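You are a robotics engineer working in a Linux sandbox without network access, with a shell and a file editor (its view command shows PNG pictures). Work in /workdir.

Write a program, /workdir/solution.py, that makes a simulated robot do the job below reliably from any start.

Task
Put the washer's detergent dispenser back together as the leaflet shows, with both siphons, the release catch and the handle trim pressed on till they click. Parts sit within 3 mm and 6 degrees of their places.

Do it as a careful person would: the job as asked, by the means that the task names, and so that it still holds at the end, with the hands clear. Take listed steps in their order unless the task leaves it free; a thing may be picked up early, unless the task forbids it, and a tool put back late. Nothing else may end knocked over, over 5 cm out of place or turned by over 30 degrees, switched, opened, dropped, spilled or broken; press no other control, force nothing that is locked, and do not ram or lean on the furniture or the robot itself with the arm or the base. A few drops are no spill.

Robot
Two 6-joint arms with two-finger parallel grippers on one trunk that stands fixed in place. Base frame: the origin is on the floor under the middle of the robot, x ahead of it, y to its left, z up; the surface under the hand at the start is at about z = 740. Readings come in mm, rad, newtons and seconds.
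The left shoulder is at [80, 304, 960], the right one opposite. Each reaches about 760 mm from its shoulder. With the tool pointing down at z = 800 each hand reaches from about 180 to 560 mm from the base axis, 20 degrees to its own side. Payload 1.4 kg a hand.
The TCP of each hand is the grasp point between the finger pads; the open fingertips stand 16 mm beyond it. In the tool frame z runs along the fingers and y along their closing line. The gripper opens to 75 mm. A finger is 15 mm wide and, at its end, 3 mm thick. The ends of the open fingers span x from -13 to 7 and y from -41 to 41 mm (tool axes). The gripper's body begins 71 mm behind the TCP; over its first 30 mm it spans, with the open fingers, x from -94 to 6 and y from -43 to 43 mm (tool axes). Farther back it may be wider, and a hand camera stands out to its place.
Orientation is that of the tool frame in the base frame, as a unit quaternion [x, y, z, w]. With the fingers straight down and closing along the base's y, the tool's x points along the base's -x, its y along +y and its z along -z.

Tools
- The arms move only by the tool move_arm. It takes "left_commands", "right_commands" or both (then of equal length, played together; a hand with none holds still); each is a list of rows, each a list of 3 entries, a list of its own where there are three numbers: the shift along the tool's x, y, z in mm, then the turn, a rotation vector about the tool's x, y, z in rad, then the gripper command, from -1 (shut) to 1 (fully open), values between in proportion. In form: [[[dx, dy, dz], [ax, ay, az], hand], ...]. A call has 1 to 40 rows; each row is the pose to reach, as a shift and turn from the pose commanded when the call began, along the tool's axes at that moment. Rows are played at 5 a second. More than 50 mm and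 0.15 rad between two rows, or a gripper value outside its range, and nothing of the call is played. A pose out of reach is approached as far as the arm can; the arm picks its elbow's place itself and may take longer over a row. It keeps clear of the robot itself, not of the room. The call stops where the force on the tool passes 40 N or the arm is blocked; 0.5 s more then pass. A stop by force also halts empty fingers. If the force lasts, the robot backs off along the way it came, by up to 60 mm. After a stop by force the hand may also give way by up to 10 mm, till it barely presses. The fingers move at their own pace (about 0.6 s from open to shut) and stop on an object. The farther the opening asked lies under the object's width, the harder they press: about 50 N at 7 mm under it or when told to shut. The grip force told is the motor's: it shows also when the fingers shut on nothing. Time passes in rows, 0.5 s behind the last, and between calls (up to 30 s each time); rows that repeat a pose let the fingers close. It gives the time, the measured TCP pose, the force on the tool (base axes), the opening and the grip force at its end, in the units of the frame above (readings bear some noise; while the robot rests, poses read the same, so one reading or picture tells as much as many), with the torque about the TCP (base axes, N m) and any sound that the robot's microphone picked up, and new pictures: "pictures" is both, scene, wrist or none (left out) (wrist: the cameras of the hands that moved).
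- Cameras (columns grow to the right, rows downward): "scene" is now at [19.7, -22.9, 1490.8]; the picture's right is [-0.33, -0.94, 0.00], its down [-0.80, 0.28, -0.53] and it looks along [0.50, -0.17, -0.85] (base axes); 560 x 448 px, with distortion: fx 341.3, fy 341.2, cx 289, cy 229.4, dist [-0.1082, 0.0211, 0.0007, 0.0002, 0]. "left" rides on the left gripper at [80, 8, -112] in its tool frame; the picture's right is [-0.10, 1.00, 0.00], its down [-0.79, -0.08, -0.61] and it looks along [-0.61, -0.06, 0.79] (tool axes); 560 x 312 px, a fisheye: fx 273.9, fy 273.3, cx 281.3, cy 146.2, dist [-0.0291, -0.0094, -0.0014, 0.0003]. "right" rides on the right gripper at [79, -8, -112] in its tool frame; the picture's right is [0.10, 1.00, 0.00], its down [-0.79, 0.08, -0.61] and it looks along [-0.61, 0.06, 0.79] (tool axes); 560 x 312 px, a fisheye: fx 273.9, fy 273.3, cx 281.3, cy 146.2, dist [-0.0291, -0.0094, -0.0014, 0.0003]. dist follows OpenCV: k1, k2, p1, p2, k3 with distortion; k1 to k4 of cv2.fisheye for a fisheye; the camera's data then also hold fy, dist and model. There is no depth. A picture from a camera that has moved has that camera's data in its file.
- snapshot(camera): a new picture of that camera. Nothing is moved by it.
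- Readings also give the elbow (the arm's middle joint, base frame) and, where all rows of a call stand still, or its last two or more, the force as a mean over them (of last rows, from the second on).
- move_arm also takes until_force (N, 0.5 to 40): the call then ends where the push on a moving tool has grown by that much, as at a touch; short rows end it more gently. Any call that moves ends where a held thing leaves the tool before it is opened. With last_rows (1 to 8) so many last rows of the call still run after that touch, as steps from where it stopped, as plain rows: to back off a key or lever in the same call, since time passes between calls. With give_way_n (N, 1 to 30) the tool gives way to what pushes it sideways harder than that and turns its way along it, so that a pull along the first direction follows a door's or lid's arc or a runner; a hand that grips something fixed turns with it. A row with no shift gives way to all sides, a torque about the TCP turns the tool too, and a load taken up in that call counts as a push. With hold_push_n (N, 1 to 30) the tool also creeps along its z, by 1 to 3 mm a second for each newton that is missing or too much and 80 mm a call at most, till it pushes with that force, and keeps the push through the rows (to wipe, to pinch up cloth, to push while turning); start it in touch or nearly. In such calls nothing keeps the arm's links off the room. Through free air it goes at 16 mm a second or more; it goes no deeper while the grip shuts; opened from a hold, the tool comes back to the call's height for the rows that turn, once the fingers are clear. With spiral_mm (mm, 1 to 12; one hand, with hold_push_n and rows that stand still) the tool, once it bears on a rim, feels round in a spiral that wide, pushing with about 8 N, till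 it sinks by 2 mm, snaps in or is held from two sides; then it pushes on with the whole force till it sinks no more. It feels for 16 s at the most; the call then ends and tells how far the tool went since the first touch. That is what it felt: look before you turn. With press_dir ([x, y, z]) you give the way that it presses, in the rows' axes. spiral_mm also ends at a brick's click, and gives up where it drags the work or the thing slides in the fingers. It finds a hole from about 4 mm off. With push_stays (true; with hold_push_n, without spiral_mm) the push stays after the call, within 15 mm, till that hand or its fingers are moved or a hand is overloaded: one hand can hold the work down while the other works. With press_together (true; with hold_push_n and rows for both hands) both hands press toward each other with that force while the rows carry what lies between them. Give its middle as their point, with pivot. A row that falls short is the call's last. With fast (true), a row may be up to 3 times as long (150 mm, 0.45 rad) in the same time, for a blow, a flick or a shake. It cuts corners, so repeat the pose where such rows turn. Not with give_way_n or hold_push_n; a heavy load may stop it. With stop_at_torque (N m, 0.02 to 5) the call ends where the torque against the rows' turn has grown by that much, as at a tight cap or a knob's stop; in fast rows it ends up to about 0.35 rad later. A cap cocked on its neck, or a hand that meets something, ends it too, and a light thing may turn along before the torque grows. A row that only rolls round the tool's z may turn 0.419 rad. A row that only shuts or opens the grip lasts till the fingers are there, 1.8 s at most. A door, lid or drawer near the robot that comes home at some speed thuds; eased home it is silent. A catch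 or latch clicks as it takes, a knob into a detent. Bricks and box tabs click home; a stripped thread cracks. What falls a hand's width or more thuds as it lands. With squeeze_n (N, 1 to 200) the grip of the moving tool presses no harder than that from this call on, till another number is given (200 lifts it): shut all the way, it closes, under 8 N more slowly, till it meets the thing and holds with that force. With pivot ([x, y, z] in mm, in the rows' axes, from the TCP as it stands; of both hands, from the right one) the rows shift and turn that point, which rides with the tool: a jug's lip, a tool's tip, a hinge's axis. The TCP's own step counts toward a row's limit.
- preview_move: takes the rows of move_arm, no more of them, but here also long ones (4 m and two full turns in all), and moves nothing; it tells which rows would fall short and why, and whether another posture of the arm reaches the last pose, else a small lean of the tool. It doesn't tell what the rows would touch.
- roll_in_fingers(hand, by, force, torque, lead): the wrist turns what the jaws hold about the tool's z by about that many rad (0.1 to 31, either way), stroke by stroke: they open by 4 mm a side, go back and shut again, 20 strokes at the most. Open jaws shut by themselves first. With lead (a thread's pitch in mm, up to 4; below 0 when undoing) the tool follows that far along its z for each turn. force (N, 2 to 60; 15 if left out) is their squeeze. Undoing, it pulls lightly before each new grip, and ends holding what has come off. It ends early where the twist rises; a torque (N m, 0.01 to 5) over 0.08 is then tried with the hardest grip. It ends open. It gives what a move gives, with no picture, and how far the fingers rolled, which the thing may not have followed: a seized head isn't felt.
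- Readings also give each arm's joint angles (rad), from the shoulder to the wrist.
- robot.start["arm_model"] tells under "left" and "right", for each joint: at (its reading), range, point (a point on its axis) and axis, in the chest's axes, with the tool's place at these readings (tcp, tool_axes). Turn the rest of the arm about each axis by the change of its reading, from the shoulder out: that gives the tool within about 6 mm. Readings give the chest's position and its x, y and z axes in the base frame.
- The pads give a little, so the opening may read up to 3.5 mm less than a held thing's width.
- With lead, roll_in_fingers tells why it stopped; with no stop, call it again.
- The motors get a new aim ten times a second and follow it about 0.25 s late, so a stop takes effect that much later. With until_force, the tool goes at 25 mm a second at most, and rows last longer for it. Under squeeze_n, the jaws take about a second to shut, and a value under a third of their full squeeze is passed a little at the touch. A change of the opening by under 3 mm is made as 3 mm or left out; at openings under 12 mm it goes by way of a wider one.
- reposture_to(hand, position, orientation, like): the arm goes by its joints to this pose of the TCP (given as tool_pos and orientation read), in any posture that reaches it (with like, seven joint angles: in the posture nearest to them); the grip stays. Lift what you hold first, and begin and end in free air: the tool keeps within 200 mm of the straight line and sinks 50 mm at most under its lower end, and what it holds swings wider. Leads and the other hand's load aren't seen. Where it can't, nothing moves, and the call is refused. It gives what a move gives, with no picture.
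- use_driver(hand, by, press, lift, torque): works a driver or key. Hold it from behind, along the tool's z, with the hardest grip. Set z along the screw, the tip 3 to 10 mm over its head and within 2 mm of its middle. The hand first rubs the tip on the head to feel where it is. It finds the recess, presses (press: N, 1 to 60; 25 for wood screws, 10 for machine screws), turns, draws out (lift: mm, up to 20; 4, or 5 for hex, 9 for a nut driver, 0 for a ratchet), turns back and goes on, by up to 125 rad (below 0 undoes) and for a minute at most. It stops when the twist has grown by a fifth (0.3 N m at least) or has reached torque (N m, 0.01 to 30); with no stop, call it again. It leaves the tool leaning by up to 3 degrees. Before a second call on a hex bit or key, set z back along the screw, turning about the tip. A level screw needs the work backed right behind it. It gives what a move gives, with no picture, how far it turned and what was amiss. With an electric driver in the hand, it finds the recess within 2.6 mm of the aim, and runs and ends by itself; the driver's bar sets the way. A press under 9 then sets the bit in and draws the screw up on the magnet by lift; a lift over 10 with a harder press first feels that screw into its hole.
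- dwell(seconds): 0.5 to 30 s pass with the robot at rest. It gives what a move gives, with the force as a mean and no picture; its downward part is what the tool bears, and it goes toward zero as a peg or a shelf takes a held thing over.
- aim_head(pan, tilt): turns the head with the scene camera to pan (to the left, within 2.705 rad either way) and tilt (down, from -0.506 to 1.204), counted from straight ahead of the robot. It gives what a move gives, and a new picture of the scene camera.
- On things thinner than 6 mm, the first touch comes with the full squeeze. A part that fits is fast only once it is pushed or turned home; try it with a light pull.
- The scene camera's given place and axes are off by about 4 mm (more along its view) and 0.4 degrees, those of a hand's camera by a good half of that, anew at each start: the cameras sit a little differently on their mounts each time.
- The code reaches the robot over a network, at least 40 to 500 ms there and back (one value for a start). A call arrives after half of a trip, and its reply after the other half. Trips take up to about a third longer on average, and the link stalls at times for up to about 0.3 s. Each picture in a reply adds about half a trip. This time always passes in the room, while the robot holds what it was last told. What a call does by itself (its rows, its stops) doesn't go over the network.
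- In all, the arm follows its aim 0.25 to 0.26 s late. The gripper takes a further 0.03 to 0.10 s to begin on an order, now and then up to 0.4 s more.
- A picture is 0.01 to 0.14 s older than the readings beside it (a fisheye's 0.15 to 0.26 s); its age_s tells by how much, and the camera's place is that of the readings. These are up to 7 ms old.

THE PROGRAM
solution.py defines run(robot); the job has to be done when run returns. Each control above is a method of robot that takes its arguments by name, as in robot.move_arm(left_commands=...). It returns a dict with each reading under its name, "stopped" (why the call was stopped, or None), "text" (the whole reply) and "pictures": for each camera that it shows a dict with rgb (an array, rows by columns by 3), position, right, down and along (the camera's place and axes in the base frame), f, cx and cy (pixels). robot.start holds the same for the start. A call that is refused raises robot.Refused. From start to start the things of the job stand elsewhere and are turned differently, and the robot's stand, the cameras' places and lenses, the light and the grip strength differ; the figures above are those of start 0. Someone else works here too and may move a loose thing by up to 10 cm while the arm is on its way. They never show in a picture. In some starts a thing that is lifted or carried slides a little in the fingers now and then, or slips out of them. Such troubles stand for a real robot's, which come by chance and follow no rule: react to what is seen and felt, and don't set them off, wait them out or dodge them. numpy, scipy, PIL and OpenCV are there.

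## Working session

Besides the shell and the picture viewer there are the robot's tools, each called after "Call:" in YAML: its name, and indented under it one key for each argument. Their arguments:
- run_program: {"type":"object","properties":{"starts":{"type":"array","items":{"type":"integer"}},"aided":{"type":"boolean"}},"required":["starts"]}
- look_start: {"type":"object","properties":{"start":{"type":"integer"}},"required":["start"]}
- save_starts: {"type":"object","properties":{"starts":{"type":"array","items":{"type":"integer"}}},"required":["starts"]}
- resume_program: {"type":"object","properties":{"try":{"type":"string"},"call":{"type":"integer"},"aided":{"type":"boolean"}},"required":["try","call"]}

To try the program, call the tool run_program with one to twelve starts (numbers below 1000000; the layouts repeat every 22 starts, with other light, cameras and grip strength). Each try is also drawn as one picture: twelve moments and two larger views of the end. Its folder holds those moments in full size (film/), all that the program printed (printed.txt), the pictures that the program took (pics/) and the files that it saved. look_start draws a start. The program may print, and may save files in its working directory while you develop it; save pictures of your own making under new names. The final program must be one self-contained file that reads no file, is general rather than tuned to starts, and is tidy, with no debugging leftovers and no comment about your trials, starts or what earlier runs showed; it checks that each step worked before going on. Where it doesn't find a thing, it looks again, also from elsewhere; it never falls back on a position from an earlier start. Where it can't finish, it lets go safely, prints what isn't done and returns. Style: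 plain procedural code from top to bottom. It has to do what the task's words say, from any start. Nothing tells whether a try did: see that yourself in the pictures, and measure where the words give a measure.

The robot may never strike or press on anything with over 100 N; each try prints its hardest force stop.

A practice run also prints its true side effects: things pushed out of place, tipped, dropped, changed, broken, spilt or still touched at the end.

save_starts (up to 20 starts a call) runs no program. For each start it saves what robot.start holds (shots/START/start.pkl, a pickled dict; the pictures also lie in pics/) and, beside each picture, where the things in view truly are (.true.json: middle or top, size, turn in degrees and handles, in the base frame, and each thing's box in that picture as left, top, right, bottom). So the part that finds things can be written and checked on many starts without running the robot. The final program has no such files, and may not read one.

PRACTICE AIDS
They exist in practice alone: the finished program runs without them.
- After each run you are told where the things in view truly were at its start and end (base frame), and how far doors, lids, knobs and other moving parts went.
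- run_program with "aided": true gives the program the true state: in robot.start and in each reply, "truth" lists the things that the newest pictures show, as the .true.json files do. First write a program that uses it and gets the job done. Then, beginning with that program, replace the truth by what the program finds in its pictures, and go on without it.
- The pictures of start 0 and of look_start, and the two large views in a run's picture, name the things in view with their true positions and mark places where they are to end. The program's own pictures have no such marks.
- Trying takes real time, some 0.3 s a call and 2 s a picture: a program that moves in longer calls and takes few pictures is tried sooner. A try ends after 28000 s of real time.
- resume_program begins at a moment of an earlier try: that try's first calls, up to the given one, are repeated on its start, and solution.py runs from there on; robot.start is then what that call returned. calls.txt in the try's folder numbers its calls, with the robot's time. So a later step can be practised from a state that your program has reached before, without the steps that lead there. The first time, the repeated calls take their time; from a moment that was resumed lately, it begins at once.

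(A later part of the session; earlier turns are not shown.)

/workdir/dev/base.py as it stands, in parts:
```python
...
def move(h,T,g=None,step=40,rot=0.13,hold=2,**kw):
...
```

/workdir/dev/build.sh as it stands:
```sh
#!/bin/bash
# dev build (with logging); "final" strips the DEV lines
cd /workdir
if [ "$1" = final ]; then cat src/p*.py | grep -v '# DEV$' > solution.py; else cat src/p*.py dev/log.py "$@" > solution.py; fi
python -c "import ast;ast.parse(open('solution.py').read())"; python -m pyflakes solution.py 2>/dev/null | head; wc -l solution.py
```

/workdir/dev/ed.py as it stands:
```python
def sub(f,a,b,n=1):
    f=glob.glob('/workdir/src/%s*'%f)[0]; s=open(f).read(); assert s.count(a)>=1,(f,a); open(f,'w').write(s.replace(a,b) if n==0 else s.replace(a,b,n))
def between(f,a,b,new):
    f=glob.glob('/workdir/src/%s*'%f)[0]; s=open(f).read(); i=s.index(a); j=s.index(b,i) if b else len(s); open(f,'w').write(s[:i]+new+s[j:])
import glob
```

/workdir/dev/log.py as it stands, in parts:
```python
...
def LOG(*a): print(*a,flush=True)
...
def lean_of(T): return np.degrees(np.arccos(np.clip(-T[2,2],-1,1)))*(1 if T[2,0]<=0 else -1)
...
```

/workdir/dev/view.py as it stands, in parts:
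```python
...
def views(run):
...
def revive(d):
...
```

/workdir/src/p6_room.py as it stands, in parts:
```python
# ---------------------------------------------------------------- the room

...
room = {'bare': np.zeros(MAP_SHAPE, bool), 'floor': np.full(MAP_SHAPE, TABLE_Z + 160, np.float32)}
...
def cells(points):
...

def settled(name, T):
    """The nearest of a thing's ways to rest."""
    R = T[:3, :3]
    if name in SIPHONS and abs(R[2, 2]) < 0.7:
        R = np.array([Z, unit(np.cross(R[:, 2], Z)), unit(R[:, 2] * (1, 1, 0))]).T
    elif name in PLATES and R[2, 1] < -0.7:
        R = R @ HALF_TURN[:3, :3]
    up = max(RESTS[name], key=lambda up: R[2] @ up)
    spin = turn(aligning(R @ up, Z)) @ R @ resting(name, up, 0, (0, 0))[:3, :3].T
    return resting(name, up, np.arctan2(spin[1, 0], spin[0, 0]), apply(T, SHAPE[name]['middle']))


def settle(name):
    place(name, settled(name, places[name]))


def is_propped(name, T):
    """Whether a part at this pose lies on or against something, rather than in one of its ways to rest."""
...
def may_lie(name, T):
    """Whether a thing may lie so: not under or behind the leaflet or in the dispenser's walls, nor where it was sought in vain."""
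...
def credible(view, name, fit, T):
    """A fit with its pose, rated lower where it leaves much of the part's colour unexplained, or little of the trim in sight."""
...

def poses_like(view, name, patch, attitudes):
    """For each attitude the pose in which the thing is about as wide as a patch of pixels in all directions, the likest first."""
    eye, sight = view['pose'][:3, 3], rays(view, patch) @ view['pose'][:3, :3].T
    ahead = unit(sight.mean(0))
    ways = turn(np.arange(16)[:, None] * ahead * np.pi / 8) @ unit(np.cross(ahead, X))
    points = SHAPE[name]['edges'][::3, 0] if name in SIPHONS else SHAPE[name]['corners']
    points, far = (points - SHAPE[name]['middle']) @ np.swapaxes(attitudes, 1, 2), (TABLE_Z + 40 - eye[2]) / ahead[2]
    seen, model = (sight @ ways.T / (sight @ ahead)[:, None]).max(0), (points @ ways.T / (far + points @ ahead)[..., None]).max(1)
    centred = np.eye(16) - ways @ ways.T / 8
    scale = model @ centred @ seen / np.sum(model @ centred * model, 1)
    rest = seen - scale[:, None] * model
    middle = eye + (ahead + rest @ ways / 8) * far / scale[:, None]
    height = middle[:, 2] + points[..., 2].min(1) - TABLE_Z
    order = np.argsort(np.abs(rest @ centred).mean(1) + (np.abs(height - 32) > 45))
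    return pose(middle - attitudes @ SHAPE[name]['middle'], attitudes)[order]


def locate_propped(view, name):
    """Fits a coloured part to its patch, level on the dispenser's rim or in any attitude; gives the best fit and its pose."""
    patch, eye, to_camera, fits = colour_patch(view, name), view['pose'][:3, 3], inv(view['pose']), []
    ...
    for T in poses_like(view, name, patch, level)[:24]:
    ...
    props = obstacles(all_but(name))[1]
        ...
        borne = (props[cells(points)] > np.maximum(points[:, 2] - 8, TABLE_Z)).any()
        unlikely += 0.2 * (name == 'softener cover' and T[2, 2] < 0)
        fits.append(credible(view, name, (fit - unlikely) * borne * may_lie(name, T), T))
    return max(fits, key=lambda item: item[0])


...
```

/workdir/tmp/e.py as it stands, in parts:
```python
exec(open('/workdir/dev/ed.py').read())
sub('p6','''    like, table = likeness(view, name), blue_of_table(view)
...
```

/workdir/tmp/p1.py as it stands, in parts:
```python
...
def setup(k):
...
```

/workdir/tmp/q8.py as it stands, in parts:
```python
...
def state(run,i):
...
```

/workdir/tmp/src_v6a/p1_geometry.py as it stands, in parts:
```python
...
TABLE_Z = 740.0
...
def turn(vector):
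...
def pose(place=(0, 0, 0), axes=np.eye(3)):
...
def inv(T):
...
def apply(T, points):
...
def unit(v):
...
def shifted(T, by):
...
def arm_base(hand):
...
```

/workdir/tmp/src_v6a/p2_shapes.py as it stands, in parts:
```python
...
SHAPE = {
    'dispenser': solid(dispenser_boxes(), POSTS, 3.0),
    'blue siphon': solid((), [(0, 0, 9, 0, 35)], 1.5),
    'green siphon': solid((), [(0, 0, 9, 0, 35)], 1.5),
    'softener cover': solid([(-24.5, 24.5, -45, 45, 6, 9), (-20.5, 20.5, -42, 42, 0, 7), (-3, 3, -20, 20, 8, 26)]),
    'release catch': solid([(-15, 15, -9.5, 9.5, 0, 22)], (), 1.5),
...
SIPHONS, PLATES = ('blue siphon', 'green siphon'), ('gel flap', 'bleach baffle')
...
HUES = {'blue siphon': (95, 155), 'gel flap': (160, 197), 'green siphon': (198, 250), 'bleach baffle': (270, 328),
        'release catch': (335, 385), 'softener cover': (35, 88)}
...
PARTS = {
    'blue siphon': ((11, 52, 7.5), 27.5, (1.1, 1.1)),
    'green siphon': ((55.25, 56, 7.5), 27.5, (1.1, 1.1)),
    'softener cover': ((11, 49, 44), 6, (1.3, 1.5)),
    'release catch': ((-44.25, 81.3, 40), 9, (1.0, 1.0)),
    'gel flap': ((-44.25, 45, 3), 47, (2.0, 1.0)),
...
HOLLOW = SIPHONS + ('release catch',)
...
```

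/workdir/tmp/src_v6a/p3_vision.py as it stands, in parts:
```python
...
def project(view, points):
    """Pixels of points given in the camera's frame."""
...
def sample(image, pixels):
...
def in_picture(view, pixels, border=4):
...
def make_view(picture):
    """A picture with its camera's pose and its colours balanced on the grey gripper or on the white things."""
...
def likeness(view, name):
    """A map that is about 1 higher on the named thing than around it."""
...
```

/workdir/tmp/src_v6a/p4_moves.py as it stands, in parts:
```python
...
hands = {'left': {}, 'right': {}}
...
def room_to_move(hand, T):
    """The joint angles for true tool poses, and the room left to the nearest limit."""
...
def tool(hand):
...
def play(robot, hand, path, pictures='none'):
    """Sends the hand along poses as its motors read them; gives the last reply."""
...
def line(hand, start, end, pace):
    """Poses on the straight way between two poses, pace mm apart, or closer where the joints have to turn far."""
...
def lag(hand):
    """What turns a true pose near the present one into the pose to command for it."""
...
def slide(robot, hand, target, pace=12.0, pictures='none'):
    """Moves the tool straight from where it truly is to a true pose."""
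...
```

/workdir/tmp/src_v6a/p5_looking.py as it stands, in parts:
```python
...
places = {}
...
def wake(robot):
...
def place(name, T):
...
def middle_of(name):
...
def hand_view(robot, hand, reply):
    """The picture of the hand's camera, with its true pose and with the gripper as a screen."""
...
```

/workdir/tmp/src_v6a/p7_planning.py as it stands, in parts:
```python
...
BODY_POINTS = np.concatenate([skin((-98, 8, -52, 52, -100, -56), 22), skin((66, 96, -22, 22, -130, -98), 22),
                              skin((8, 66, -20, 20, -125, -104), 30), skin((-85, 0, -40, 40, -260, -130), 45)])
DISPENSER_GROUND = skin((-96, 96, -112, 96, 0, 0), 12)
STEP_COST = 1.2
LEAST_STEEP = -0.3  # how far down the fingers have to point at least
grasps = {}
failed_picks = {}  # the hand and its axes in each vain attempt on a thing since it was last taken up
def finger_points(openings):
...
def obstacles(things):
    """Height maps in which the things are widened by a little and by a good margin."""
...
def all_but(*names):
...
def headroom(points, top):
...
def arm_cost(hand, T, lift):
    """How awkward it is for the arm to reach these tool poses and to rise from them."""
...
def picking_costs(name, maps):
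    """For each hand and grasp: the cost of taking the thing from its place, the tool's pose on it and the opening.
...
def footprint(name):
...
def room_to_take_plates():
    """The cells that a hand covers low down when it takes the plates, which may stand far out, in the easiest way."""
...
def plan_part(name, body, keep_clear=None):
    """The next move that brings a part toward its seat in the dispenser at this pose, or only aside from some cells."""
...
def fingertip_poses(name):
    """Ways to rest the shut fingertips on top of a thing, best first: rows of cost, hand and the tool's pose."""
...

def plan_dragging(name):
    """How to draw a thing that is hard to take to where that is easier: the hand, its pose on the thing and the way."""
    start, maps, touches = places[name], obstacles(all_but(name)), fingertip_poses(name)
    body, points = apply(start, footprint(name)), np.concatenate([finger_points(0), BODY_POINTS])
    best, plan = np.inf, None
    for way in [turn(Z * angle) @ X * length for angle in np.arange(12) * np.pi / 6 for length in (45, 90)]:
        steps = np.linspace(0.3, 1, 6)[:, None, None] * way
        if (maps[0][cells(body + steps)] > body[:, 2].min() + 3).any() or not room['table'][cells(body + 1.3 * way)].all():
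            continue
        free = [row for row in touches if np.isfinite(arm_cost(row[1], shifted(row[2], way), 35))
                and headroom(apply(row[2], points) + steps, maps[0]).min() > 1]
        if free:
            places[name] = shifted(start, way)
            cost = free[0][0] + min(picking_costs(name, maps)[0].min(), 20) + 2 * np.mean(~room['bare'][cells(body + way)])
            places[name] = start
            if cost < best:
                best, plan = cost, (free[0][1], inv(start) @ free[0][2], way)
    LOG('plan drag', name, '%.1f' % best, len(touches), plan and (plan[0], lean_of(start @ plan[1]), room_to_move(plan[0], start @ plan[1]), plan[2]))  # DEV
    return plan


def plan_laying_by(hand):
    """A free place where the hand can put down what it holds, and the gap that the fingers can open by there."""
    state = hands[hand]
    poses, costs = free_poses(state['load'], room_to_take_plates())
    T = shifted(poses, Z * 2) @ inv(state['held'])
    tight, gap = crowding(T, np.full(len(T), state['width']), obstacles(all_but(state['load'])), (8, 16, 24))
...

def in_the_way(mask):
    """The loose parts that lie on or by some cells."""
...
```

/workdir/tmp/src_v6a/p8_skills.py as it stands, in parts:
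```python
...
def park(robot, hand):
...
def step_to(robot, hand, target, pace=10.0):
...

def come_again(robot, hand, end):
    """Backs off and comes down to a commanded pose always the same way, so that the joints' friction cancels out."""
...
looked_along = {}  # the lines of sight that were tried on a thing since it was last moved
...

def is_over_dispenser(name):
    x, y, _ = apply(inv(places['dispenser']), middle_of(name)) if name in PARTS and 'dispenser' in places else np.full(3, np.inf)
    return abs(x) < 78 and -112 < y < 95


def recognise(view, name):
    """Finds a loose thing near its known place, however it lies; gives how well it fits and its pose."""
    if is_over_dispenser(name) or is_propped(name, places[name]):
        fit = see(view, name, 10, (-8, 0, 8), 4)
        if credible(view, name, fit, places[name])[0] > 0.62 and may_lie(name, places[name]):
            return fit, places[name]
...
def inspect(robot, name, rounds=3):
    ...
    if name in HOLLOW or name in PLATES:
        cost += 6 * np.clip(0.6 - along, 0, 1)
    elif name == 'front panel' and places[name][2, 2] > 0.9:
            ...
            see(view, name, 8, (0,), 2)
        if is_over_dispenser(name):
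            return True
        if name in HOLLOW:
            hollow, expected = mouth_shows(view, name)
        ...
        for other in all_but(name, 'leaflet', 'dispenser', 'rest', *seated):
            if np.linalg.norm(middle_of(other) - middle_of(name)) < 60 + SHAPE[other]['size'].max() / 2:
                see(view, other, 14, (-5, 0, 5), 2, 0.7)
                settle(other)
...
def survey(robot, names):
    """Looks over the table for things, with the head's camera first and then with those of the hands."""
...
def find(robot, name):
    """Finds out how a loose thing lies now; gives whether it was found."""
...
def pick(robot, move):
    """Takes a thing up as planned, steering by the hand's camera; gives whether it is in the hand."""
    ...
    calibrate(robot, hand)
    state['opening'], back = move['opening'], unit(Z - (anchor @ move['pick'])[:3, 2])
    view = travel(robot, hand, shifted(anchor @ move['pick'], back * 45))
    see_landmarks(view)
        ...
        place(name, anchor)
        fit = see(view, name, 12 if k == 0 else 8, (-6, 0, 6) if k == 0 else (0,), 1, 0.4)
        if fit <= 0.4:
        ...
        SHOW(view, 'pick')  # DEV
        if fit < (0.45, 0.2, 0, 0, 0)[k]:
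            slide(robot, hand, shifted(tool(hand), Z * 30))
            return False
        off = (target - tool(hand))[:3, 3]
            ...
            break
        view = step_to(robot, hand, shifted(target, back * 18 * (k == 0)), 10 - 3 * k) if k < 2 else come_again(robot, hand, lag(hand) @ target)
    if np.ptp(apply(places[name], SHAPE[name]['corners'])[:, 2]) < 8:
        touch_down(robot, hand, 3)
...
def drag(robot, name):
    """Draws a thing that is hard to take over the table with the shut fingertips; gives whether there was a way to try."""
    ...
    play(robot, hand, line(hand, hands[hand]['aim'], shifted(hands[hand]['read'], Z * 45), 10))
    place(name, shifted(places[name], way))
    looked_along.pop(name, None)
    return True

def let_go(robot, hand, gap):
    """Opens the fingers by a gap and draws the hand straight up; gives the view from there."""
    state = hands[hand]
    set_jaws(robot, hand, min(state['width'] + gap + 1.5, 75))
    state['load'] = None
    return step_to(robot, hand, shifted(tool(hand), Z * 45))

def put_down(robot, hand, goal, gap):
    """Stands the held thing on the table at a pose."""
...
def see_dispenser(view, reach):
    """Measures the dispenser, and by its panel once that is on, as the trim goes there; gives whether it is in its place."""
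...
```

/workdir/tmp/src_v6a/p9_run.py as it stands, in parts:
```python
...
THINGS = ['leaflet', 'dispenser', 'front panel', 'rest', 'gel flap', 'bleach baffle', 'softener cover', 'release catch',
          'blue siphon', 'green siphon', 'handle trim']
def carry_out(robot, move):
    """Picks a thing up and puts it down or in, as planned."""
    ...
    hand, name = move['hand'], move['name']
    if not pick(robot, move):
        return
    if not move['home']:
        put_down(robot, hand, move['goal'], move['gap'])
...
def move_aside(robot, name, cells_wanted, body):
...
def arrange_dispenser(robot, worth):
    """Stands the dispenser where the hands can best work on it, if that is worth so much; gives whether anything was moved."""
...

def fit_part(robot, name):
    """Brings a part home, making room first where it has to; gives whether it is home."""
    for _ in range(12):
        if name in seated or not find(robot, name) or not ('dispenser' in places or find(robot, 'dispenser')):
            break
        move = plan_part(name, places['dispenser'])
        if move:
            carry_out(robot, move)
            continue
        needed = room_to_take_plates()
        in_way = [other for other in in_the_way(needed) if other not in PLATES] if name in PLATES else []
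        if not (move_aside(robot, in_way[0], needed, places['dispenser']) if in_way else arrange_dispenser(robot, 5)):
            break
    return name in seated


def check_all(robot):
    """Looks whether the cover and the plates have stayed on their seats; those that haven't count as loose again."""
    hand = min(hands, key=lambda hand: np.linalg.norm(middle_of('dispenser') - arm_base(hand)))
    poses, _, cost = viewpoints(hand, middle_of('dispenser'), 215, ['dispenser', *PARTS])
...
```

View /workdir/tmp/v.png

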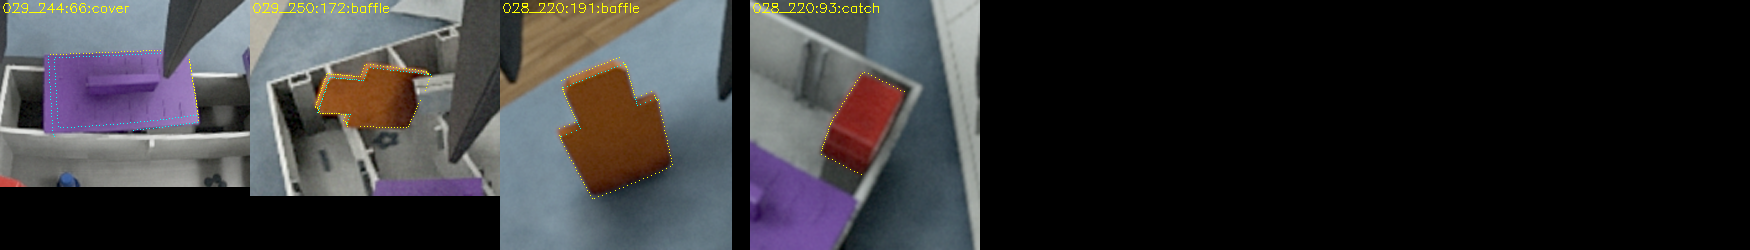

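```bash
cd /workdir && python - <<'E'
exec(open('dev/ed.py').read())
sub('p6',"""        fits.append(credible(view, name, (fit - unlikely) * borne * may_lie(name, T), T))""",
"""        unlikely += 0.2 * (name == 'softener cover' and T[2, 2] < 0)
        fits.append(credible(view, name, (fit - unlikely) * borne * may_lie(name, T), T))""")
E
dev/build.sh; timeout 550 python tmp/r6.py 029_244:66:cover 029_244:65:cover 029_244:62:cover 029_244:59:cover; cat dev/r1.py; cat dev/drop.py; cat dev/x7.py; cat tmp/d1.py; cat dev/resume.py
```

```text
2110 solution.py
029_244:66:cover 0.85 [ 451. -326.  805.] tilt 8 PROP pick 0.1 true [([449.0, -325.0, 804.0], 9)] 6s
029_244:65:cover 0.92 [ 482. -350.  760.] tilt 0  pick inf true [([449.0, -325.0, 804.0], 9)] 1s
029_244:62:cover 0.83 [ 487. -359.  753.] tilt 0  pick 0.6 true [([449.0, -325.0, 804.0], 9)] 2s
029_244:59:cover 0.89 [ 472. -340.  759.] tilt 0  pick 1.8 true [([449.0, -325.0, 804.0], 9)] 4s

def run(robot):
    restore(robot)
    n='release catch'
    find(robot,n); drag(robot,n)
    for k in range(3):
        find(robot,n); m=plan_part(n,places['dispenser'])
        if m: carry_out(robot,m); break
        drag(robot,n)
    LOG('t=%.0f' % NOW[0], '\n' + '.' * 2500)

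# ---- dev only: open the fingers in mid-carry
DROP={'armed':False}; RNG=np.random.default_rng(int(time.time()*1000)%100000)
_play=play
def play(robot,hand,path,pictures='none'):
    st=hands[hand]
    if DROP['armed'] and st['load'] and len(path)>11:
        DROP['armed']=False; path=path[:40]
        k=int(RNG.integers(4,len(path)-5)); part=path[:k+3]
        steps=[to_step(inv(st['aim'])@T) for T in part]
        rows=[[s[:3].tolist(),s[3:].tolist(),-1.0 if i<k else float(min(1,(st['width']+12)/37.5-1))] for i,s in enumerate(steps)]
        r=note(robot.move_arm(**{hand+'_commands':rows},pictures='none')); st['aim']=part[-1]
        T=true_pose_at(hand,path[k])@st['held']
        LOG('FORCED DROP',st['load'],'row %d/%d'%(k,len(path)),'height %.0f'%(apply(T,SHAPE[st['load']]['corners'])[:,2].min()-740),T[:3,3],T[2,:3],r.get('heard'))
        take_aim(robot,hand); set_jaws(robot,hand,0); st['short']=True
        return dict(r,pictures={})
    return _play(robot,hand,path,pictures)
def TRUE(name):
    return [(t['centre'],t['yaw'],t['tilt']) for t in TRUTH if t['name']==name]

def run(robot):
    wake(robot); survey(robot,THINGS); arrange_dispenser(robot,0)
    bad=set()
    for name in ['blue siphon','release catch','handle trim','softener cover','front panel','gel flap','release catch','front panel','handle trim','bleach baffle','release catch']:
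        if name in bad: continue
        DROP['armed']=True; res='LOOPED'; n=0
        for k in range(8):
            if not find(robot,name): res='NOTFOUND'; break
            LOG('STATE',name,middle_of(name),places[name][2,:3],'true',TRUE(name))
            move=plan_part(name,places['dispenser'])
            if move is None: res='NOMOVE'; break
            if move['home'] and not DROP['armed']: res='READY'; break
            n+=not DROP['armed']
            carry_out(robot,move)
        LOG('RESULT',name,res,n,places[name][2,:3] if name in places else None,TRUE(name),'t=%.0f'%NOW[0])
        DROP['armed']=False
        if res!='READY': bad.add(name)
        if name in seated: bad.add(name)
        if NOW[0]>2300: break
    for hand in hands: park(robot,hand)
    LOG('t=%.0f' % NOW[0], '\n' + '.' * 2500)
import sys,glob,re
for d in sorted(glob.glob('/workdir/runs/%s_*'%sys.argv[1])):
    print('==',d[-3:]); drop=None; first=None; n=0
    for l in open(d+'/printed.txt',errors='replace'):
        m=re.findall(r'#(\d+) ',l); n=int(m[-1]) if m else n
        l=re.sub(r'^(#\d+ )+','',l).strip()
        if l.startswith('FORCED'): drop=re.search(r'row (\S+) height (\d+)',l).groups(); first=None; n0=n
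        if l.startswith('STATE') and drop and not first: first=re.sub(r'\s+',' ',l[l.index(']')+1:]).replace('.0','')
        if l.startswith('RESULT'):
            a=l.split(); print(' ',a[1][:3]+a[2][:3],a[3],a[4],'v%s-%d'%(n0 if drop else '',n),'h'+drop[1] if drop else '-','|',first,'|',re.search(r'\[\(.*|\[\]',l).group(0).replace('.0','').split(' t=')[0]); drop=first=None
"""resume.py RUN VIEW script.py : builds solution.py with the state of that view; prints the call to resume from"""
import os,zlib,base64,sys
A=sys.argv; __name__='x'; exec(open('/workdir/dev/view.py').read())
d=views(A[1])[int(A[2])]; st={k:d[k] for k in('places','seated','hands','landmarks','doubt','room','move') if k in d}
open('/workdir/tmp/state.py','w').write('STATE=%r\n'%base64.b64encode(zlib.compress(pickle.dumps(st))))
os.system('/workdir/dev/build.sh tmp/state.py '+A[3])
run=glob.glob('/workdir/runs/%s*'%A[1])[0]
if 'time' in d: print(run,min(((abs(float(l.split()[1])-d['time']),l.strip()) for l in open(run+'/calls.txt') if l[0].isdigit())))
```

View /workdir/tmp/v.png

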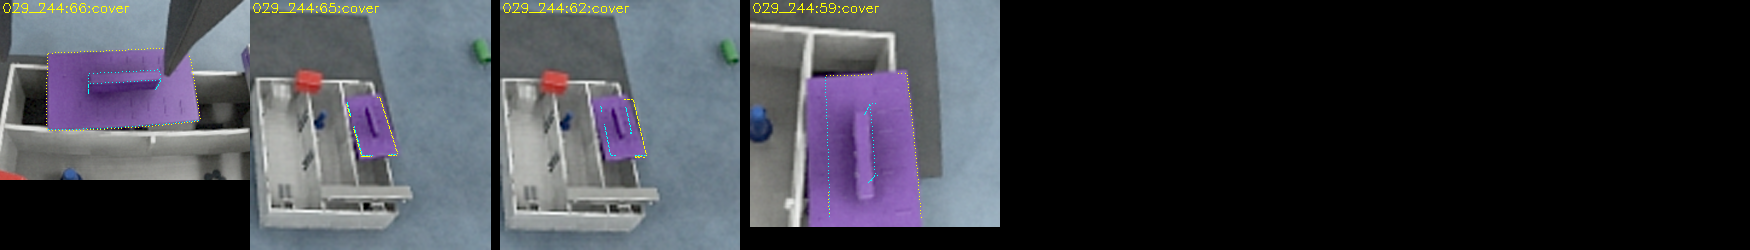

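```bash
cd /workdir && python - <<'E'
exec(open('dev/ed.py').read())
# move is_over_dispenser to the room section
between('p8','def is_over_dispenser','def recognise','')
sub('p6','def settled(name, T):','''def is_over_dispenser(name):
    x, y, _ = apply(inv(places['dispenser']), middle_of(name)) if name in PARTS and 'dispenser' in places else np.full(3, np.inf)
    return abs(x) < 78 and -112 < y < 95


def is_on_guide(name):
    return is_over_dispenser(name) and np.linalg.norm(apply(inv(places['dispenser']), middle_of(name))[:2] - PARTS[name][0][:2]) < 8


def settled(name, T):''')
sub('p8','''        if is_over_dispenser(name):
            return True
        if name in HOLLOW:''','''        if is_on_guide(name):
            return True
        if name in HOLLOW:''')
sub('p8','''        settle(name)
        moved = ''','''        if not is_over_dispenser(name) and not is_propped(name, T):
            settle(name)
        moved = ''')
sub('p8','''            if np.linalg.norm(middle_of(other) - middle_of(name)) < 60 + SHAPE[other]['size'].max() / 2:
''','''            near = np.linalg.norm(middle_of(other) - middle_of(name)) < 60 + SHAPE[other]['size'].max() / 2
            if near and not is_over_dispenser(other) and not is_propped(other, places[other]):
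''')
between('p8','def come_again','# ------','''def upward(T):
    """The steepest way up that keeps a thing between the open fingers of a tool at this pose."""
    return unit(Z - T[:3, 1] * T[2, 1])


def come_again(robot, hand, end, up=Z):
    """Backs off and comes down to a commanded pose always the same way, so that the joints' friction cancels out."""
    aim = hands[hand]['aim']
    aside = unit(np.cross(Z, end[:3, 3] - arm_base(hand)))
    clear = shifted(aim, up * max(0, end[2, 3] + 3 - aim[2, 3]))
    top, halfway = shifted(end, up * 13 - 3 * aside * np.sign(aside @ places['dispenser'][:3, 1])), shifted(end, up * 6)
    path = line(hand, aim, clear, 12) + line(hand, clear, top, 12) + [top] + line(hand, top, halfway, 5) + line(hand, halfway, end, 5) + [end]
    return hand_view(robot, hand, play(robot, hand, path, 'wrist'))


''')
sub('p8','''    state['opening'], back = move['opening'], unit(Z - (anchor @ move['pick'])[:3, 2])
''','''    state['opening'], up, loose = move['opening'], upward(anchor @ move['pick']), 3 if is_propped(name, anchor) else 1
    back = unit(up - (anchor @ move['pick'])[:3, 2])
''')
sub('p8',"(-6, 0, 6) if k == 0 else (0,), 1, 0.4)","(-6, 0, 6) if k == 0 else (0,), loose, 0.4)")
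sub('p8','''            slide(robot, hand, shifted(tool(hand), Z * 30))
            return False''','''            slide(robot, hand, shifted(tool(hand), up * 30))
            return False''')
sub('p8','''        view = step_to(robot, hand, shifted(target, back * 18 * (k == 0)), 10 - 3 * k) if k < 2 else come_again(robot, hand, lag(hand) @ target)
''','''        if k < 2:
            view = step_to(robot, hand, shifted(target, back * 18 * (k == 0)), 10 - 3 * k)
        else:
            view = come_again(robot, hand, lag(hand) @ target, up)
''')
sub('p8','''    """Opens the fingers by a gap and draws the hand straight up; gives the view from there."""''','''    """Opens the fingers by a gap and draws the hand up; gives the view from there."""''')
sub('p8','''    state['load'] = None
    return step_to(robot, hand, shifted(tool(hand), Z * 45))''','''    state['load'] = None
    return step_to(robot, hand, shifted(tool(hand), upward(tool(hand)) * 45))''')
E
grep -n "pick 0.0\|pick 0.1\|pick 0.2\|pick 0.3" runs/028_start227/printed.txt | head; cat tmp/p1.py; cat tmp/r2.py
```

```text
28:#12   pick 0.31 [ 7.3  0.1 18.9][ 0.  -0.1 -0.1] anchor [-3.6  2.4 -2.8]
29:#13   pick 0.03 [-1.3 -0.5  1.6][-0.1  0.  -0.2] anchor [-3.6  2.4 -2.8]
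30:#14   pick 0.04 [ 1.1 -1.2 -0.5][ 0.4  0.5 -0. ] anchor [-3.6  2.4 -2.8]
38:#17   pick 0.00 [ 8.8  1.3 18.6][ 0.2  0.2 -0.3] anchor [ 0.7 -0.3  0.6]
82:#44   pick 0.10 [ 5.4 -1.9 16.9][ 0.2  0.3 -0.2] anchor [-1.3 -2.5 -2.7]
87:#47   pick 0.02 [ 1.4 -2.  17.6][ 0.3 -0.7  0.1] anchor [-1.3 -2.8 -3. ]
92:#50   pick 0.02 [ 1.8 -1.5 18.6][ 0.3 -0.6  0.2] anchor [-1.6 -2.8 -2.9]
97:#53   pick 0.04 [ 2.4 -2.1 18.3][ 0.5 -0.6  0. ] anchor [-1.3 -2.4 -2.7]
101:  pick 0.37 [23.6  1.3 45.1][-0.2  0.  -0. ] anchor [0. 0. 0.]
106:#58   pick 0.02 [ 3.6 -0.6 18. ][-0.  -0.1  0.1] anchor [-2.2 -2.3 -3.2]
exec(open('/workdir/dev/off.py').read())
from layouts_ import L
TN={'dispenser':'detergent dispenser','rest':'slotted rest'}
for h in hands: hands[h]['drift']=np.zeros(9)
def setup(k):
    P,R=pickle.load(open('tmp/room%d.pkl'%k,'rb')); places.clear(); places.update(P); room.update(R); seated.clear()
    for n in ['rest','dispenser']+list(PARTS):
        t=L[k].get(TN.get(n,n))
        if t and 'siph' not in n: places[n]=resting(n,Z,t[2]*DEG,t[0])
        elif t: places[n]=resting(n,X,(t[2]+90)*DEG,t[0])
N=[0]
def carry_out(robot,m):
    N[0]+=1
    if m['home']: seated[m['name']]=m['goal']; place('dispenser',places['dispenser'])
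    else: place(m['name'],m['goal'])
def find(robot,name): return True
def survey(*a): pass
def wake(*a): pass
def park(*a): pass
def check_all(*a): pass
if __name__=='__main__':
  for k in map(int,sys.argv[1:]):
    setup(k); t=time.time(); N[0]=0; print('== layout',k); run(None); print('moves',N[0],'%.0fs'%(time.time()-t))
import sys,zlib,time; A=sys.argv; __name__='x'; exec(open('/workdir/dev/view.py').read())
for a in A[1:]:
    run,i,n=a.split(':'); V=views(run.replace('_','_start')); v=revive(V[int(i)]); room.update(pickle.loads(zlib.decompress(V[int(i)]['room']))); n=named(n)
    t=time.time(); print(a,middle_of(n)); plan_dragging(n); print('%.1fs'%(time.time()-t))
```

```bash
cd /workdir && sed -n 76,125p runs/028_start227/printed.txt | cut -c1-170; python tmp/mv.py 240 7 028_227:12,13,43,44,46,47,58:green%
```

```text
#41 inspect dispenser left 1.00 [458.2 160.1 767.8] [-0.  0.  1.]
#42 work pose: stay 18.4 move 19.8 there 18.4
inspect blue siphon left 0.98 [392.8  17.2 748.9] [1. 0. 0.]
#43 mouth blue siphon 35.0 0.21
plan blue siphon 4.6 right w18+24 lean 49->-39 skew 0 roll -2->73 m 0.73 0.70 to [385. -45.] up [0. 0. 1.] yaw 30 gap 24
  pick 0.55 [26.5  1.8 44.5][ 0.4 -0.3  0.7] anchor [-1.3 -2.5 -2.7]
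#44   pick 0.10 [ 5.4 -1.9 16.9][ 0.2  0.3 -0.2] anchor [-1.3 -2.5 -2.7]
#45 inspect blue siphon left 0.98 [392.2  16.5 748.9] [ 1.  0. -0.]
#46 mouth blue siphon 35.0 0.72
plan blue siphon 4.6 right w18+24 lean 49->-39 skew 0 roll -2->73 m 0.72 0.70 to [385. -45.] up [0. 0. 1.] yaw 30 gap 24
  pick 0.70 [27.9  2.1 44.7][0.9 0.1 1.1] anchor [-1.3 -2.8 -3. ]
#47   pick 0.02 [ 1.4 -2.  17.6][ 0.3 -0.7  0.1] anchor [-1.3 -2.8 -3. ]
#48 inspect blue siphon left 0.95 [392.9  16.9 748.9] [ 1. -0.  0.]
#49 mouth blue siphon 35.0 0.20
plan blue siphon 4.6 right w18+24 lean 49->-39 skew 0 roll -1->73 m 0.73 0.70 to [385. -45.] up [0. 0. 1.] yaw 30 gap 24
  pick 0.54 [27.9  1.2 43.7][0.7 0.1 0.8] anchor [-1.6 -2.8 -2.9]
#50   pick 0.02 [ 1.8 -1.5 18.6][ 0.3 -0.6  0.2] anchor [-1.6 -2.8 -2.9]
#51 inspect blue siphon left 0.88 [392.6  15.1 749.1] [1. 0. 0.]
#52 mouth blue siphon 0.0 1.72
plan blue siphon 4.6 right w18+24 lean 49->-39 skew 0 roll -3->73 m 0.72 0.70 to [385. -45.] up [0. 0. 1.] yaw 30 gap 24
  pick 0.59 [26.7  2.9 44. ][ 2.  -0.1  1.8] anchor [-1.3 -2.4 -2.7]
#53   pick 0.04 [ 2.4 -2.1 18.3][ 0.5 -0.6  0. ] anchor [-1.3 -2.4 -2.7]
#54 inspect blue siphon left 0.93 [391.9  16.2 749.1] [1. 0. 0.]
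#55 mouth blue siphon 0.0 1.18
plan blue siphon 4.6 right w18+24 lean 49->-39 skew 0 roll -2->73 m 0.72 0.70 to [385. -45.] up [0. 0. 1.] yaw 30 gap 24
  pick 0.37 [23.6  1.3 45.1][-0.2  0.  -0. ] anchor [0. 0. 0.]
#56 inspect blue siphon left 0.89 [393.1  17.2 748.9] [ 1. -0.  0.]
#57 mouth blue siphon 35.0 0.21
plan blue siphon 4.6 right w18+24 lean 49->-39 skew 0 roll -2->73 m 0.73 0.70 to [385. -45.] up [0. 0. 1.] yaw 30 gap 24
  pick 0.69 [27.2  1.2 43.7][-0.  -0.3  0. ] anchor [-2.2 -2.3 -3.2]
#58   pick 0.02 [ 3.6 -0.6 18. ][-0.  -0.1  0.1] anchor [-2.2 -2.3 -3.2]
#59 inspect blue siphon left 0.91 [393.1  15.4 748.9] [ 1. -0.  0.]
#60 mouth blue siphon 35.0 0.55
plan blue siphon 5.9 left w18+24 lean 0->0 skew 0 roll -88->15 m 0.51 0.31 to [400. -54.] up [1. 0. 0.] yaw 59 gap 24
  pick 0.96 [ 0.5 -2.2 50.4][ 0.4 -0.1  0.9] anchor [-0.6  1.8 -0.2]
#61   pick 0.67 [ 0.7  0.6 19.8][-0.1  0.1  1.9] anchor [-1.   1.9 -0.2]
#62   pick 0.60 [ 1.2 -0.5 -0.3][-0.1  0.2 -2.1] anchor [-0.7  1.5 -0.2]
#63   shut 16.8 [ 1.2  0.  -0.2][0.  0.1 0. ]
    slid? 0.85 0.85 [np.int64(26), np.int64(26)] [-0.1 -0.   0. ][0. 0. 0.]
  lifted 0.85 16.8 [ 1.2 -0.  -0.3][0.  0.1 0. ]
#64   over spot 0.79 16.8 [-0.   0.1 -0. ][-0.   0.  -0.1]
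#65   down [ 0.6 -0.8 -0.2][ 0.4 -0.   0. ]
#66 inspect blue siphon right 0.96 [386.6 -46.3 748.8] [1. 0. 0.]
#67 mouth blue siphon 0.0 1.03
plan blue siphon 5.9 right w18+24 lean 0->0 skew 0 roll 60->-99 m 0.75 0.32 to [ 439. -240.] up [1. 0. 0.] yaw 30 gap 24
  pick 0.92 [-1.9  3.1 46.6][-0.9 -0.3  0.7] anchor [ 0.5 -0.2 -0. ]
#68   pick 0.84 [ 1.4 -0.3 24. ][ 0.9  0.5 -0.3] anchor [ 0.9  0.8 -0.1]
#69   pick 0.84 [-0.6  2.7 -1.6][-0.1 -0.3  0.7] anchor [ 1.3  1.9 -0.1]
#70   pick 0.83 [ 1.4 -0.9  1.8][ 0.3  0.1 -0.5] anchor [ 1.2  2.1 -0.2]
#71   pick 0.80 [ 0.7  0.6 -0.5][0.2 0.1 0.5] anchor [ 1.   2.8 -0.2]
```

View /workdir/tmp/v.png

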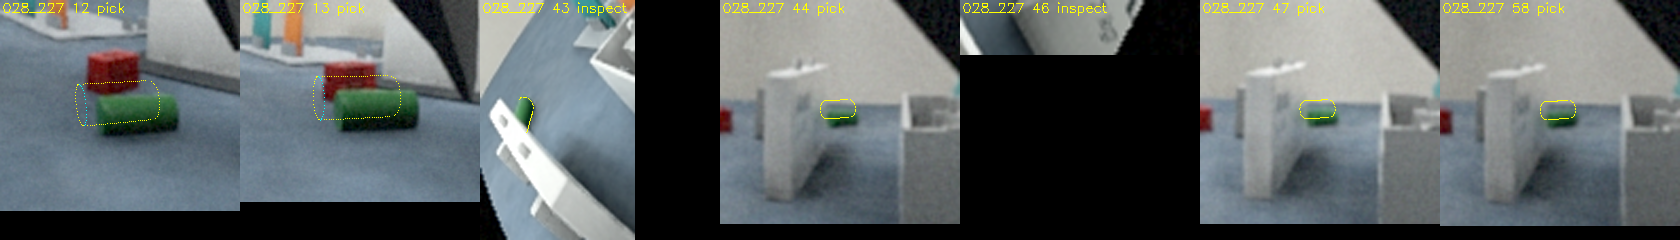

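```bash
cd /workdir && python tmp/mv.py 240 7 028_227:44,45,46,47,48,52,55:blue% && cat > tmp/r8.py <<'E'
import sys,zlib,time; A=sys.argv; __name__='x'; exec(open('/workdir/dev/view.py').read())
V=views('028_start227')
for i in (12,13,14,17,44,45,47,48,58,59,61,62):
    v=revive(V[i]); n='blue siphon'
    px=project(v,apply(inv(v['pose'])@places[n],SHAPE[n]['edges'][:,0]*(.7,.7,1))); m=np.zeros(v['rgb'].shape[:2],np.uint8); cv2.fillConvexPoly(m,cv2.convexHull(px.astype(np.int32)),1)
    print(i,V[i]['tag'],'%.2f'%likeness(v,n)[m>0].mean(), np.percentile(likeness(v,n)[m>0],[25,50,75]))
E
python tmp/r8.py
```

```text
12 pick 0.88 [0.74 1.   1.  ]
13 pick 0.71 [0.19 1.   1.  ]
14 pick 0.04 [0. 0. 0.]
17 pick 0.51 [0.   0.73 1.  ]
44 pick 0.89 [0.86 1.   1.  ]
45 pick 0.62 [0. 1. 1.]
47 pick 0.89 [0.85 1.   1.  ]
48 pick 0.59 [0.   0.84 1.  ]
58 pick 0.92 [0.91 1.   1.  ]
59 pick 0.67 [0. 1. 1.]
61 pick 0.98 [1. 1. 1.]
62 pick 0.94 [1. 1. 1.]
```

View /workdir/tmp/v.png

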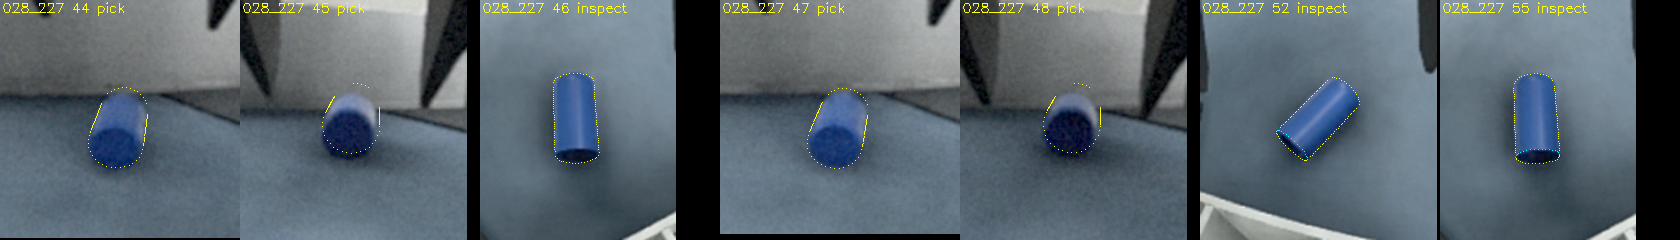

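```bash
cd /workdir && python - <<'E'
exec(open('dev/ed.py').read())
sub('p6','def poses_like','''def colour_shows(view, name):
    """Whether a part's colour fills much of its outline, as it does also where gloss hides its edges."""
    pixels = project(view, apply(inv(view['pose']) @ places[name], SHAPE[name]['skin'][::7]))
    return name in HUES and np.mean(sample(likeness(view, name), pixels) * in_picture(view, pixels)) > 0.4


def poses_like''')
sub('p8',"        if fit < (0.45, 0.2, 0, 0, 0)[k]:","        if fit < (0.45, 0.2, 0, 0, 0)[k] and (fit < 0.3 - k or not colour_shows(view, name)):")
sub('p8',"        cost += 6 * np.clip(0.6 - along, 0, 1)","        cost += (10 if name in HOLLOW else 6) * np.clip(0.6 - along, 0, 1)")
between('p7','def plan_dragging','def plan_laying_by','''def plan_dragging(name):
    """How to draw a low thing that is hard to take to where that is easier: the hand, its pose on the thing and the way."""
    start, maps = places[name], obstacles(all_but(name))
    body, points = apply(start, footprint(name)), np.concatenate([finger_points(0), BODY_POINTS])
    if body[:, 2].max() > TABLE_Z + 40 or is_over_dispenser(name) or picking_costs(name, maps)[0].min() < HARD_TO_TAKE:
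        return None
    best, plan, touches = np.inf, None, fingertip_poses(name)
    for way in [turn(Z * angle) @ X * length for angle in np.arange(12) * np.pi / 6 for length in (45, 90)]:
        steps = np.linspace(0.3, 1, 6)[:, None, None] * way
        if (maps[0][cells(body + steps)] > body[:, 2].min() + 3).any() or not room['table'][cells(body + 1.3 * way)].all():
            continue
        free = [row for row in touches if np.isfinite(arm_cost(row[1], shifted(row[2], way), 35))
                and headroom(apply(row[2], points) + steps, maps[0]).min() > 1]
        if free:
            cost, hand, touch = free[0]
            places[name] = shifted(start, way)
            cost += min(picking_costs(name, maps)[0].min(), 20) + 2 * np.mean(~room['bare'][cells(body + way)])
            cost += np.linalg.norm(middle_of(name) - arm_base(hand)) / 200
            places[name] = start
            if cost < best:
                best, plan = cost, (hand, inv(start) @ touch, way)
    LOG('plan drag', name, '%.1f' % best, len(touches), plan and (plan[0], lean_of(start @ plan[1]), room_to_move(plan[0], start @ plan[1]), plan[2]))  # DEV
    return plan


''')
sub('p7',"STEP_COST = 1.2\n","STEP_COST, HARD_TO_TAKE = 1.2, 5.5\n")
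E
cat > tmp/p9.py <<'E'
import sys; A=sys.argv; __name__='x'; exec(open('/workdir/tmp/p1.py').read())
for k in range(22):
    setup(k); print(k,' '.join('%s %.1f'%(n[:3]+n.split()[1][:2],picking_costs(n,obstacles(all_but(n)))[0].min()) for n in PARTS))
E
dev/build.sh; timeout 560 python tmp/p9.py
```

```text
2135 solution.py
0 blusi 0.0 gresi 0.1 sofco 0.0 relca 0.0 gelfl 1.4 bleba 1.5 fropa 0.0 hantr 0.0
1 blusi 0.0 gresi 0.0 sofco 0.3 relca 0.0 gelfl 0.0 bleba 0.0 fropa 0.7 hantr 0.0
2 blusi 0.0 gresi 2.0 sofco 0.0 relca 0.0 gelfl 0.0 bleba 0.0 fropa 1.2 hantr 0.0
3 blusi 0.0 gresi 0.0 sofco 0.0 relca 0.0 gelfl 0.0 bleba 0.0 fropa 0.1 hantr 4.6
4 blusi 0.0 gresi 0.0 sofco 0.3 relca 0.0 gelfl 0.0 bleba 0.0 fropa 0.2 hantr 0.0
5 blusi 0.2 gresi 0.1 sofco 0.0 relca 0.0 gelfl 0.0 bleba 0.0 fropa 0.1 hantr 0.6
6 blusi 0.1 gresi 0.0 sofco 1.1 relca 0.0 gelfl 0.0 bleba 0.1 fropa 0.5 hantr 1.9
7 blusi 0.0 gresi 0.0 sofco 0.6 relca 0.0 gelfl 0.1 bleba 0.0 fropa 0.0 hantr 2.3
8 blusi 0.1 gresi 0.0 sofco 0.0 relca 0.0 gelfl 0.0 bleba 0.0 fropa 0.0 hantr 0.2
9 blusi 0.6 gresi 0.1 sofco 0.0 relca 0.0 gelfl 0.0 bleba 0.1 fropa 0.5 hantr 0.0
10 blusi 0.0 gresi 0.4 sofco 0.6 relca 0.0 gelfl 0.0 bleba 0.0 fropa 0.0 hantr 0.0
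11 blusi 0.0 gresi 0.0 sofco 1.3 relca 0.0 gelfl 0.0 bleba 0.0 fropa 0.0 hantr 0.2
12 blusi 0.2 gresi 0.0 sofco 0.0 relca 0.0 gelfl 0.0 bleba 0.0 fropa 2.6 hantr 0.6
13 blusi 0.0 gresi 0.0 sofco 0.5 relca 1.1 gelfl 0.0 bleba 0.4 fropa 0.0 hantr 0.0
14 blusi 0.4 gresi 0.0 sofco 1.1 relca 3.4 gelfl 0.3 bleba 0.0 fropa 0.0 hantr 0.1
15 blusi 0.0 gresi 0.0 sofco 0.2 relca 1.1 gelfl 0.0 bleba 0.0 fropa 0.1 hantr 0.0
16 blusi 0.0 gresi 0.0 sofco 0.0 relca 0.0 gelfl 0.0 bleba 0.0 fropa 0.0 hantr 0.0
17 blusi 0.0 gresi 0.0 sofco 0.0 relca 0.0 gelfl 2.9 bleba inf fropa 0.1 hantr 0.0
18 blusi 0.1 gresi 0.0 sofco 0.5 relca 0.0 gelfl inf bleba 1.0 fropa 0.8 hantr 0.0
19 blusi 0.0 gresi 0.0 sofco 0.6 relca 0.0 gelfl 0.3 bleba 0.0 fropa 0.0 hantr 0.1
20 blusi 0.0 gresi 0.1 sofco 0.2 relca 0.0 gelfl 0.0 bleba 0.0 fropa 0.0 hantr 0.0
21 blusi 0.0 gresi 0.1 sofco 0.1 relca 0.0 gelfl 0.0 bleba 0.0 fropa 2.4 hantr 1.2
```

```bash
cd /workdir && python - <<'E'
exec(open('dev/ed.py').read())
sub('p7',"""    if body[:, 2].max() > TABLE_Z + 40 or is_over_dispenser(name) or picking_costs(name, maps)[0].min() < HARD_TO_TAKE:
""","""    hardship = picking_costs(name, maps)[0].min() + 2 * len(failed_picks.get(name, ()))
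    if hardship < HARD_TO_TAKE or body[:, 2].max() > TABLE_Z + 40 or is_over_dispenser(name):
""")
sub('p8',"""    place(name, shifted(places[name], way))
    looked_along.pop(name, None)
""","""    place(name, shifted(places[name], 0.6 * way))
    looked_along.pop(name, None)
    failed_picks.pop(name, None)
""")
sub('p9',"""    if not pick(robot, move):
        return
""","""    failed_picks.setdefault(name, []).append((hand, (places[name] @ move['pick'])[:3, :3]))
    if not pick(robot, move):
        return
    del failed_picks[name]
""")
between('p9','def fit_part','def check_all','''def fit_part(robot, name):
    """Brings a part home, making room first where it has to; gives whether it is home."""
    for attempt in range(16):
        if name in seated or not ('dispenser' in places or find(robot, 'dispenser')) or not find(robot, name):
            break
        if attempt % 4 < 3 and drag(robot, name):
            continue
        move = plan_part(name, places['dispenser'])
        if move:
            carry_out(robot, move)
            continue
        needed = room_to_take_plates()
        in_way = [other for other in in_the_way(needed) if other not in PLATES] if name in PLATES else []
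        if not (move_aside(robot, in_way[0], needed, places['dispenser']) if in_way else arrange_dispenser(robot, 5)):
            break
    return name in seated


''')
between('p9','def run(robot)',None,'''def assemble(robot):
    survey(robot, [name for name in THINGS if name not in places])
    if 'dispenser' in places and not seated:
        arrange_dispenser(robot, 0)
    if all(fit_part(robot, name) for name in PARTS):
        check_all(robot)
        all(fit_part(robot, name) for name in PARTS)


def clear_hands(robot):
    """Puts down whatever is still held and parks both arms."""
    for hand, state in hands.items():
        if state['load']:
            put_down(robot, hand, *plan_laying_by(hand))
    for hand in hands:
        park(robot, hand)


def run(robot):
    wake(robot)
    for _ in range(3):
        try:
            assemble(robot)
            break
        except (robot.Refused, LookupError, ValueError, cv2.error) as trouble:
            import traceback; LOG('CRASH', traceback.format_exc())  # DEV
            print('A step could not be taken:', repr(trouble))
        finally:
            clear_hands(robot)
    undone = [name for name in PARTS if name not in seated]
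    print('Not fitted: ' + ', '.join(undone) if undone else 'All parts are fitted.')
    if 'dispenser' in places:
        x, y, _ = middle_of('dispenser')
        if not see_dispenser(make_view(robot.aim_head(pan=np.arctan2(y, x), tilt=0.98)['pictures']['scene']), 14):
            print('With the hands clear, the dispenser is not seen where it was left.')
    LOG('t=%.0f' % NOW[0], '\\n' + '.' * 2500)  # DEV
''')
E
sed -n '/^def fit_part/,$p' src/p9*.py | head -5; cp -r src tmp/src_v6b; python dev/resume.py 029_start256 48 dev/r1.py; cat dev/sum.py
```

```text
def fit_part(robot, name):
    """Brings a part home, making room first where it has to; gives whether it is home."""
    for attempt in range(16):
        if name in seated or not ('dispenser' in places or find(robot, 'dispenser')) or not find(robot, name):
            break
2174 solution.py
/workdir/runs/029_start256 (0.0, '86 355.3 s move_arm')
"""sum.py RUN : one line per start"""
import sys,glob,re
for d in sorted(glob.glob('/workdir/runs/%s_*'%sys.argv[1]),key=lambda d:int(d.split('start')[-1])):
    s=int(d.split('start')[-1]); out=[]; taps=0; top=0; F=0
    for l in open(d+'/printed.txt',errors='replace'):
        l=re.sub(r'^(#\d+ )+','',l).strip()
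        if l.startswith('tap'): taps+=1
        if l.startswith('press'):
            m=re.search(r'\[(.*?)\]',l); F=float(m.group(1).split()[2])
        if l.startswith('SEATED'): out.append('%s:%d%s'%(l.split()[1][:2]+l.split()[2][0],taps,'@%.0f'%F if 'True' in l else '')); taps=0; F=0
        elif l.startswith('PUT BACK'): out.append('BACK(%d)'%taps); taps=0
        elif l.startswith('LOST'): out.append('LOST')
        elif 'NO MOVE' in l: out.append('NOMOVE')
        elif l.startswith('SLID'): out.append('slid')
        elif l.startswith('slid?'):
            a=l.split()
            pass
        elif l.startswith('>>') and 'stopped' in l: out.append('STOP' if 'blocked' not in l else 'blk')
        elif l.startswith('>>') and 'reach' in l: out.append('rch')
        elif l.startswith('>>') and 'heard' in l and 'snap' not in l: out.append(l.split('heard:')[1].split()[0])
        elif l.startswith('tight'): out.append('tight')
        elif l.startswith(('Not fitted','The disp','Traceback','t=')): out.append(l[:28])
    print(s,'L%d'%(s%22),*out)
```

```bash
cd /workdir && sed -i "s/('Not fitted','The disp','Traceback','t=')/('Not fitted','All parts','The disp','With the hands','CRASH','Traceback','t=')/; s/        elif l.startswith('tight')/        elif l.startswith('plan drag'): out.append('DRAG')\n        elif l.startswith('tight')/" dev/sum.py && dev/build.sh
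```

```text
2163 solution.py
```

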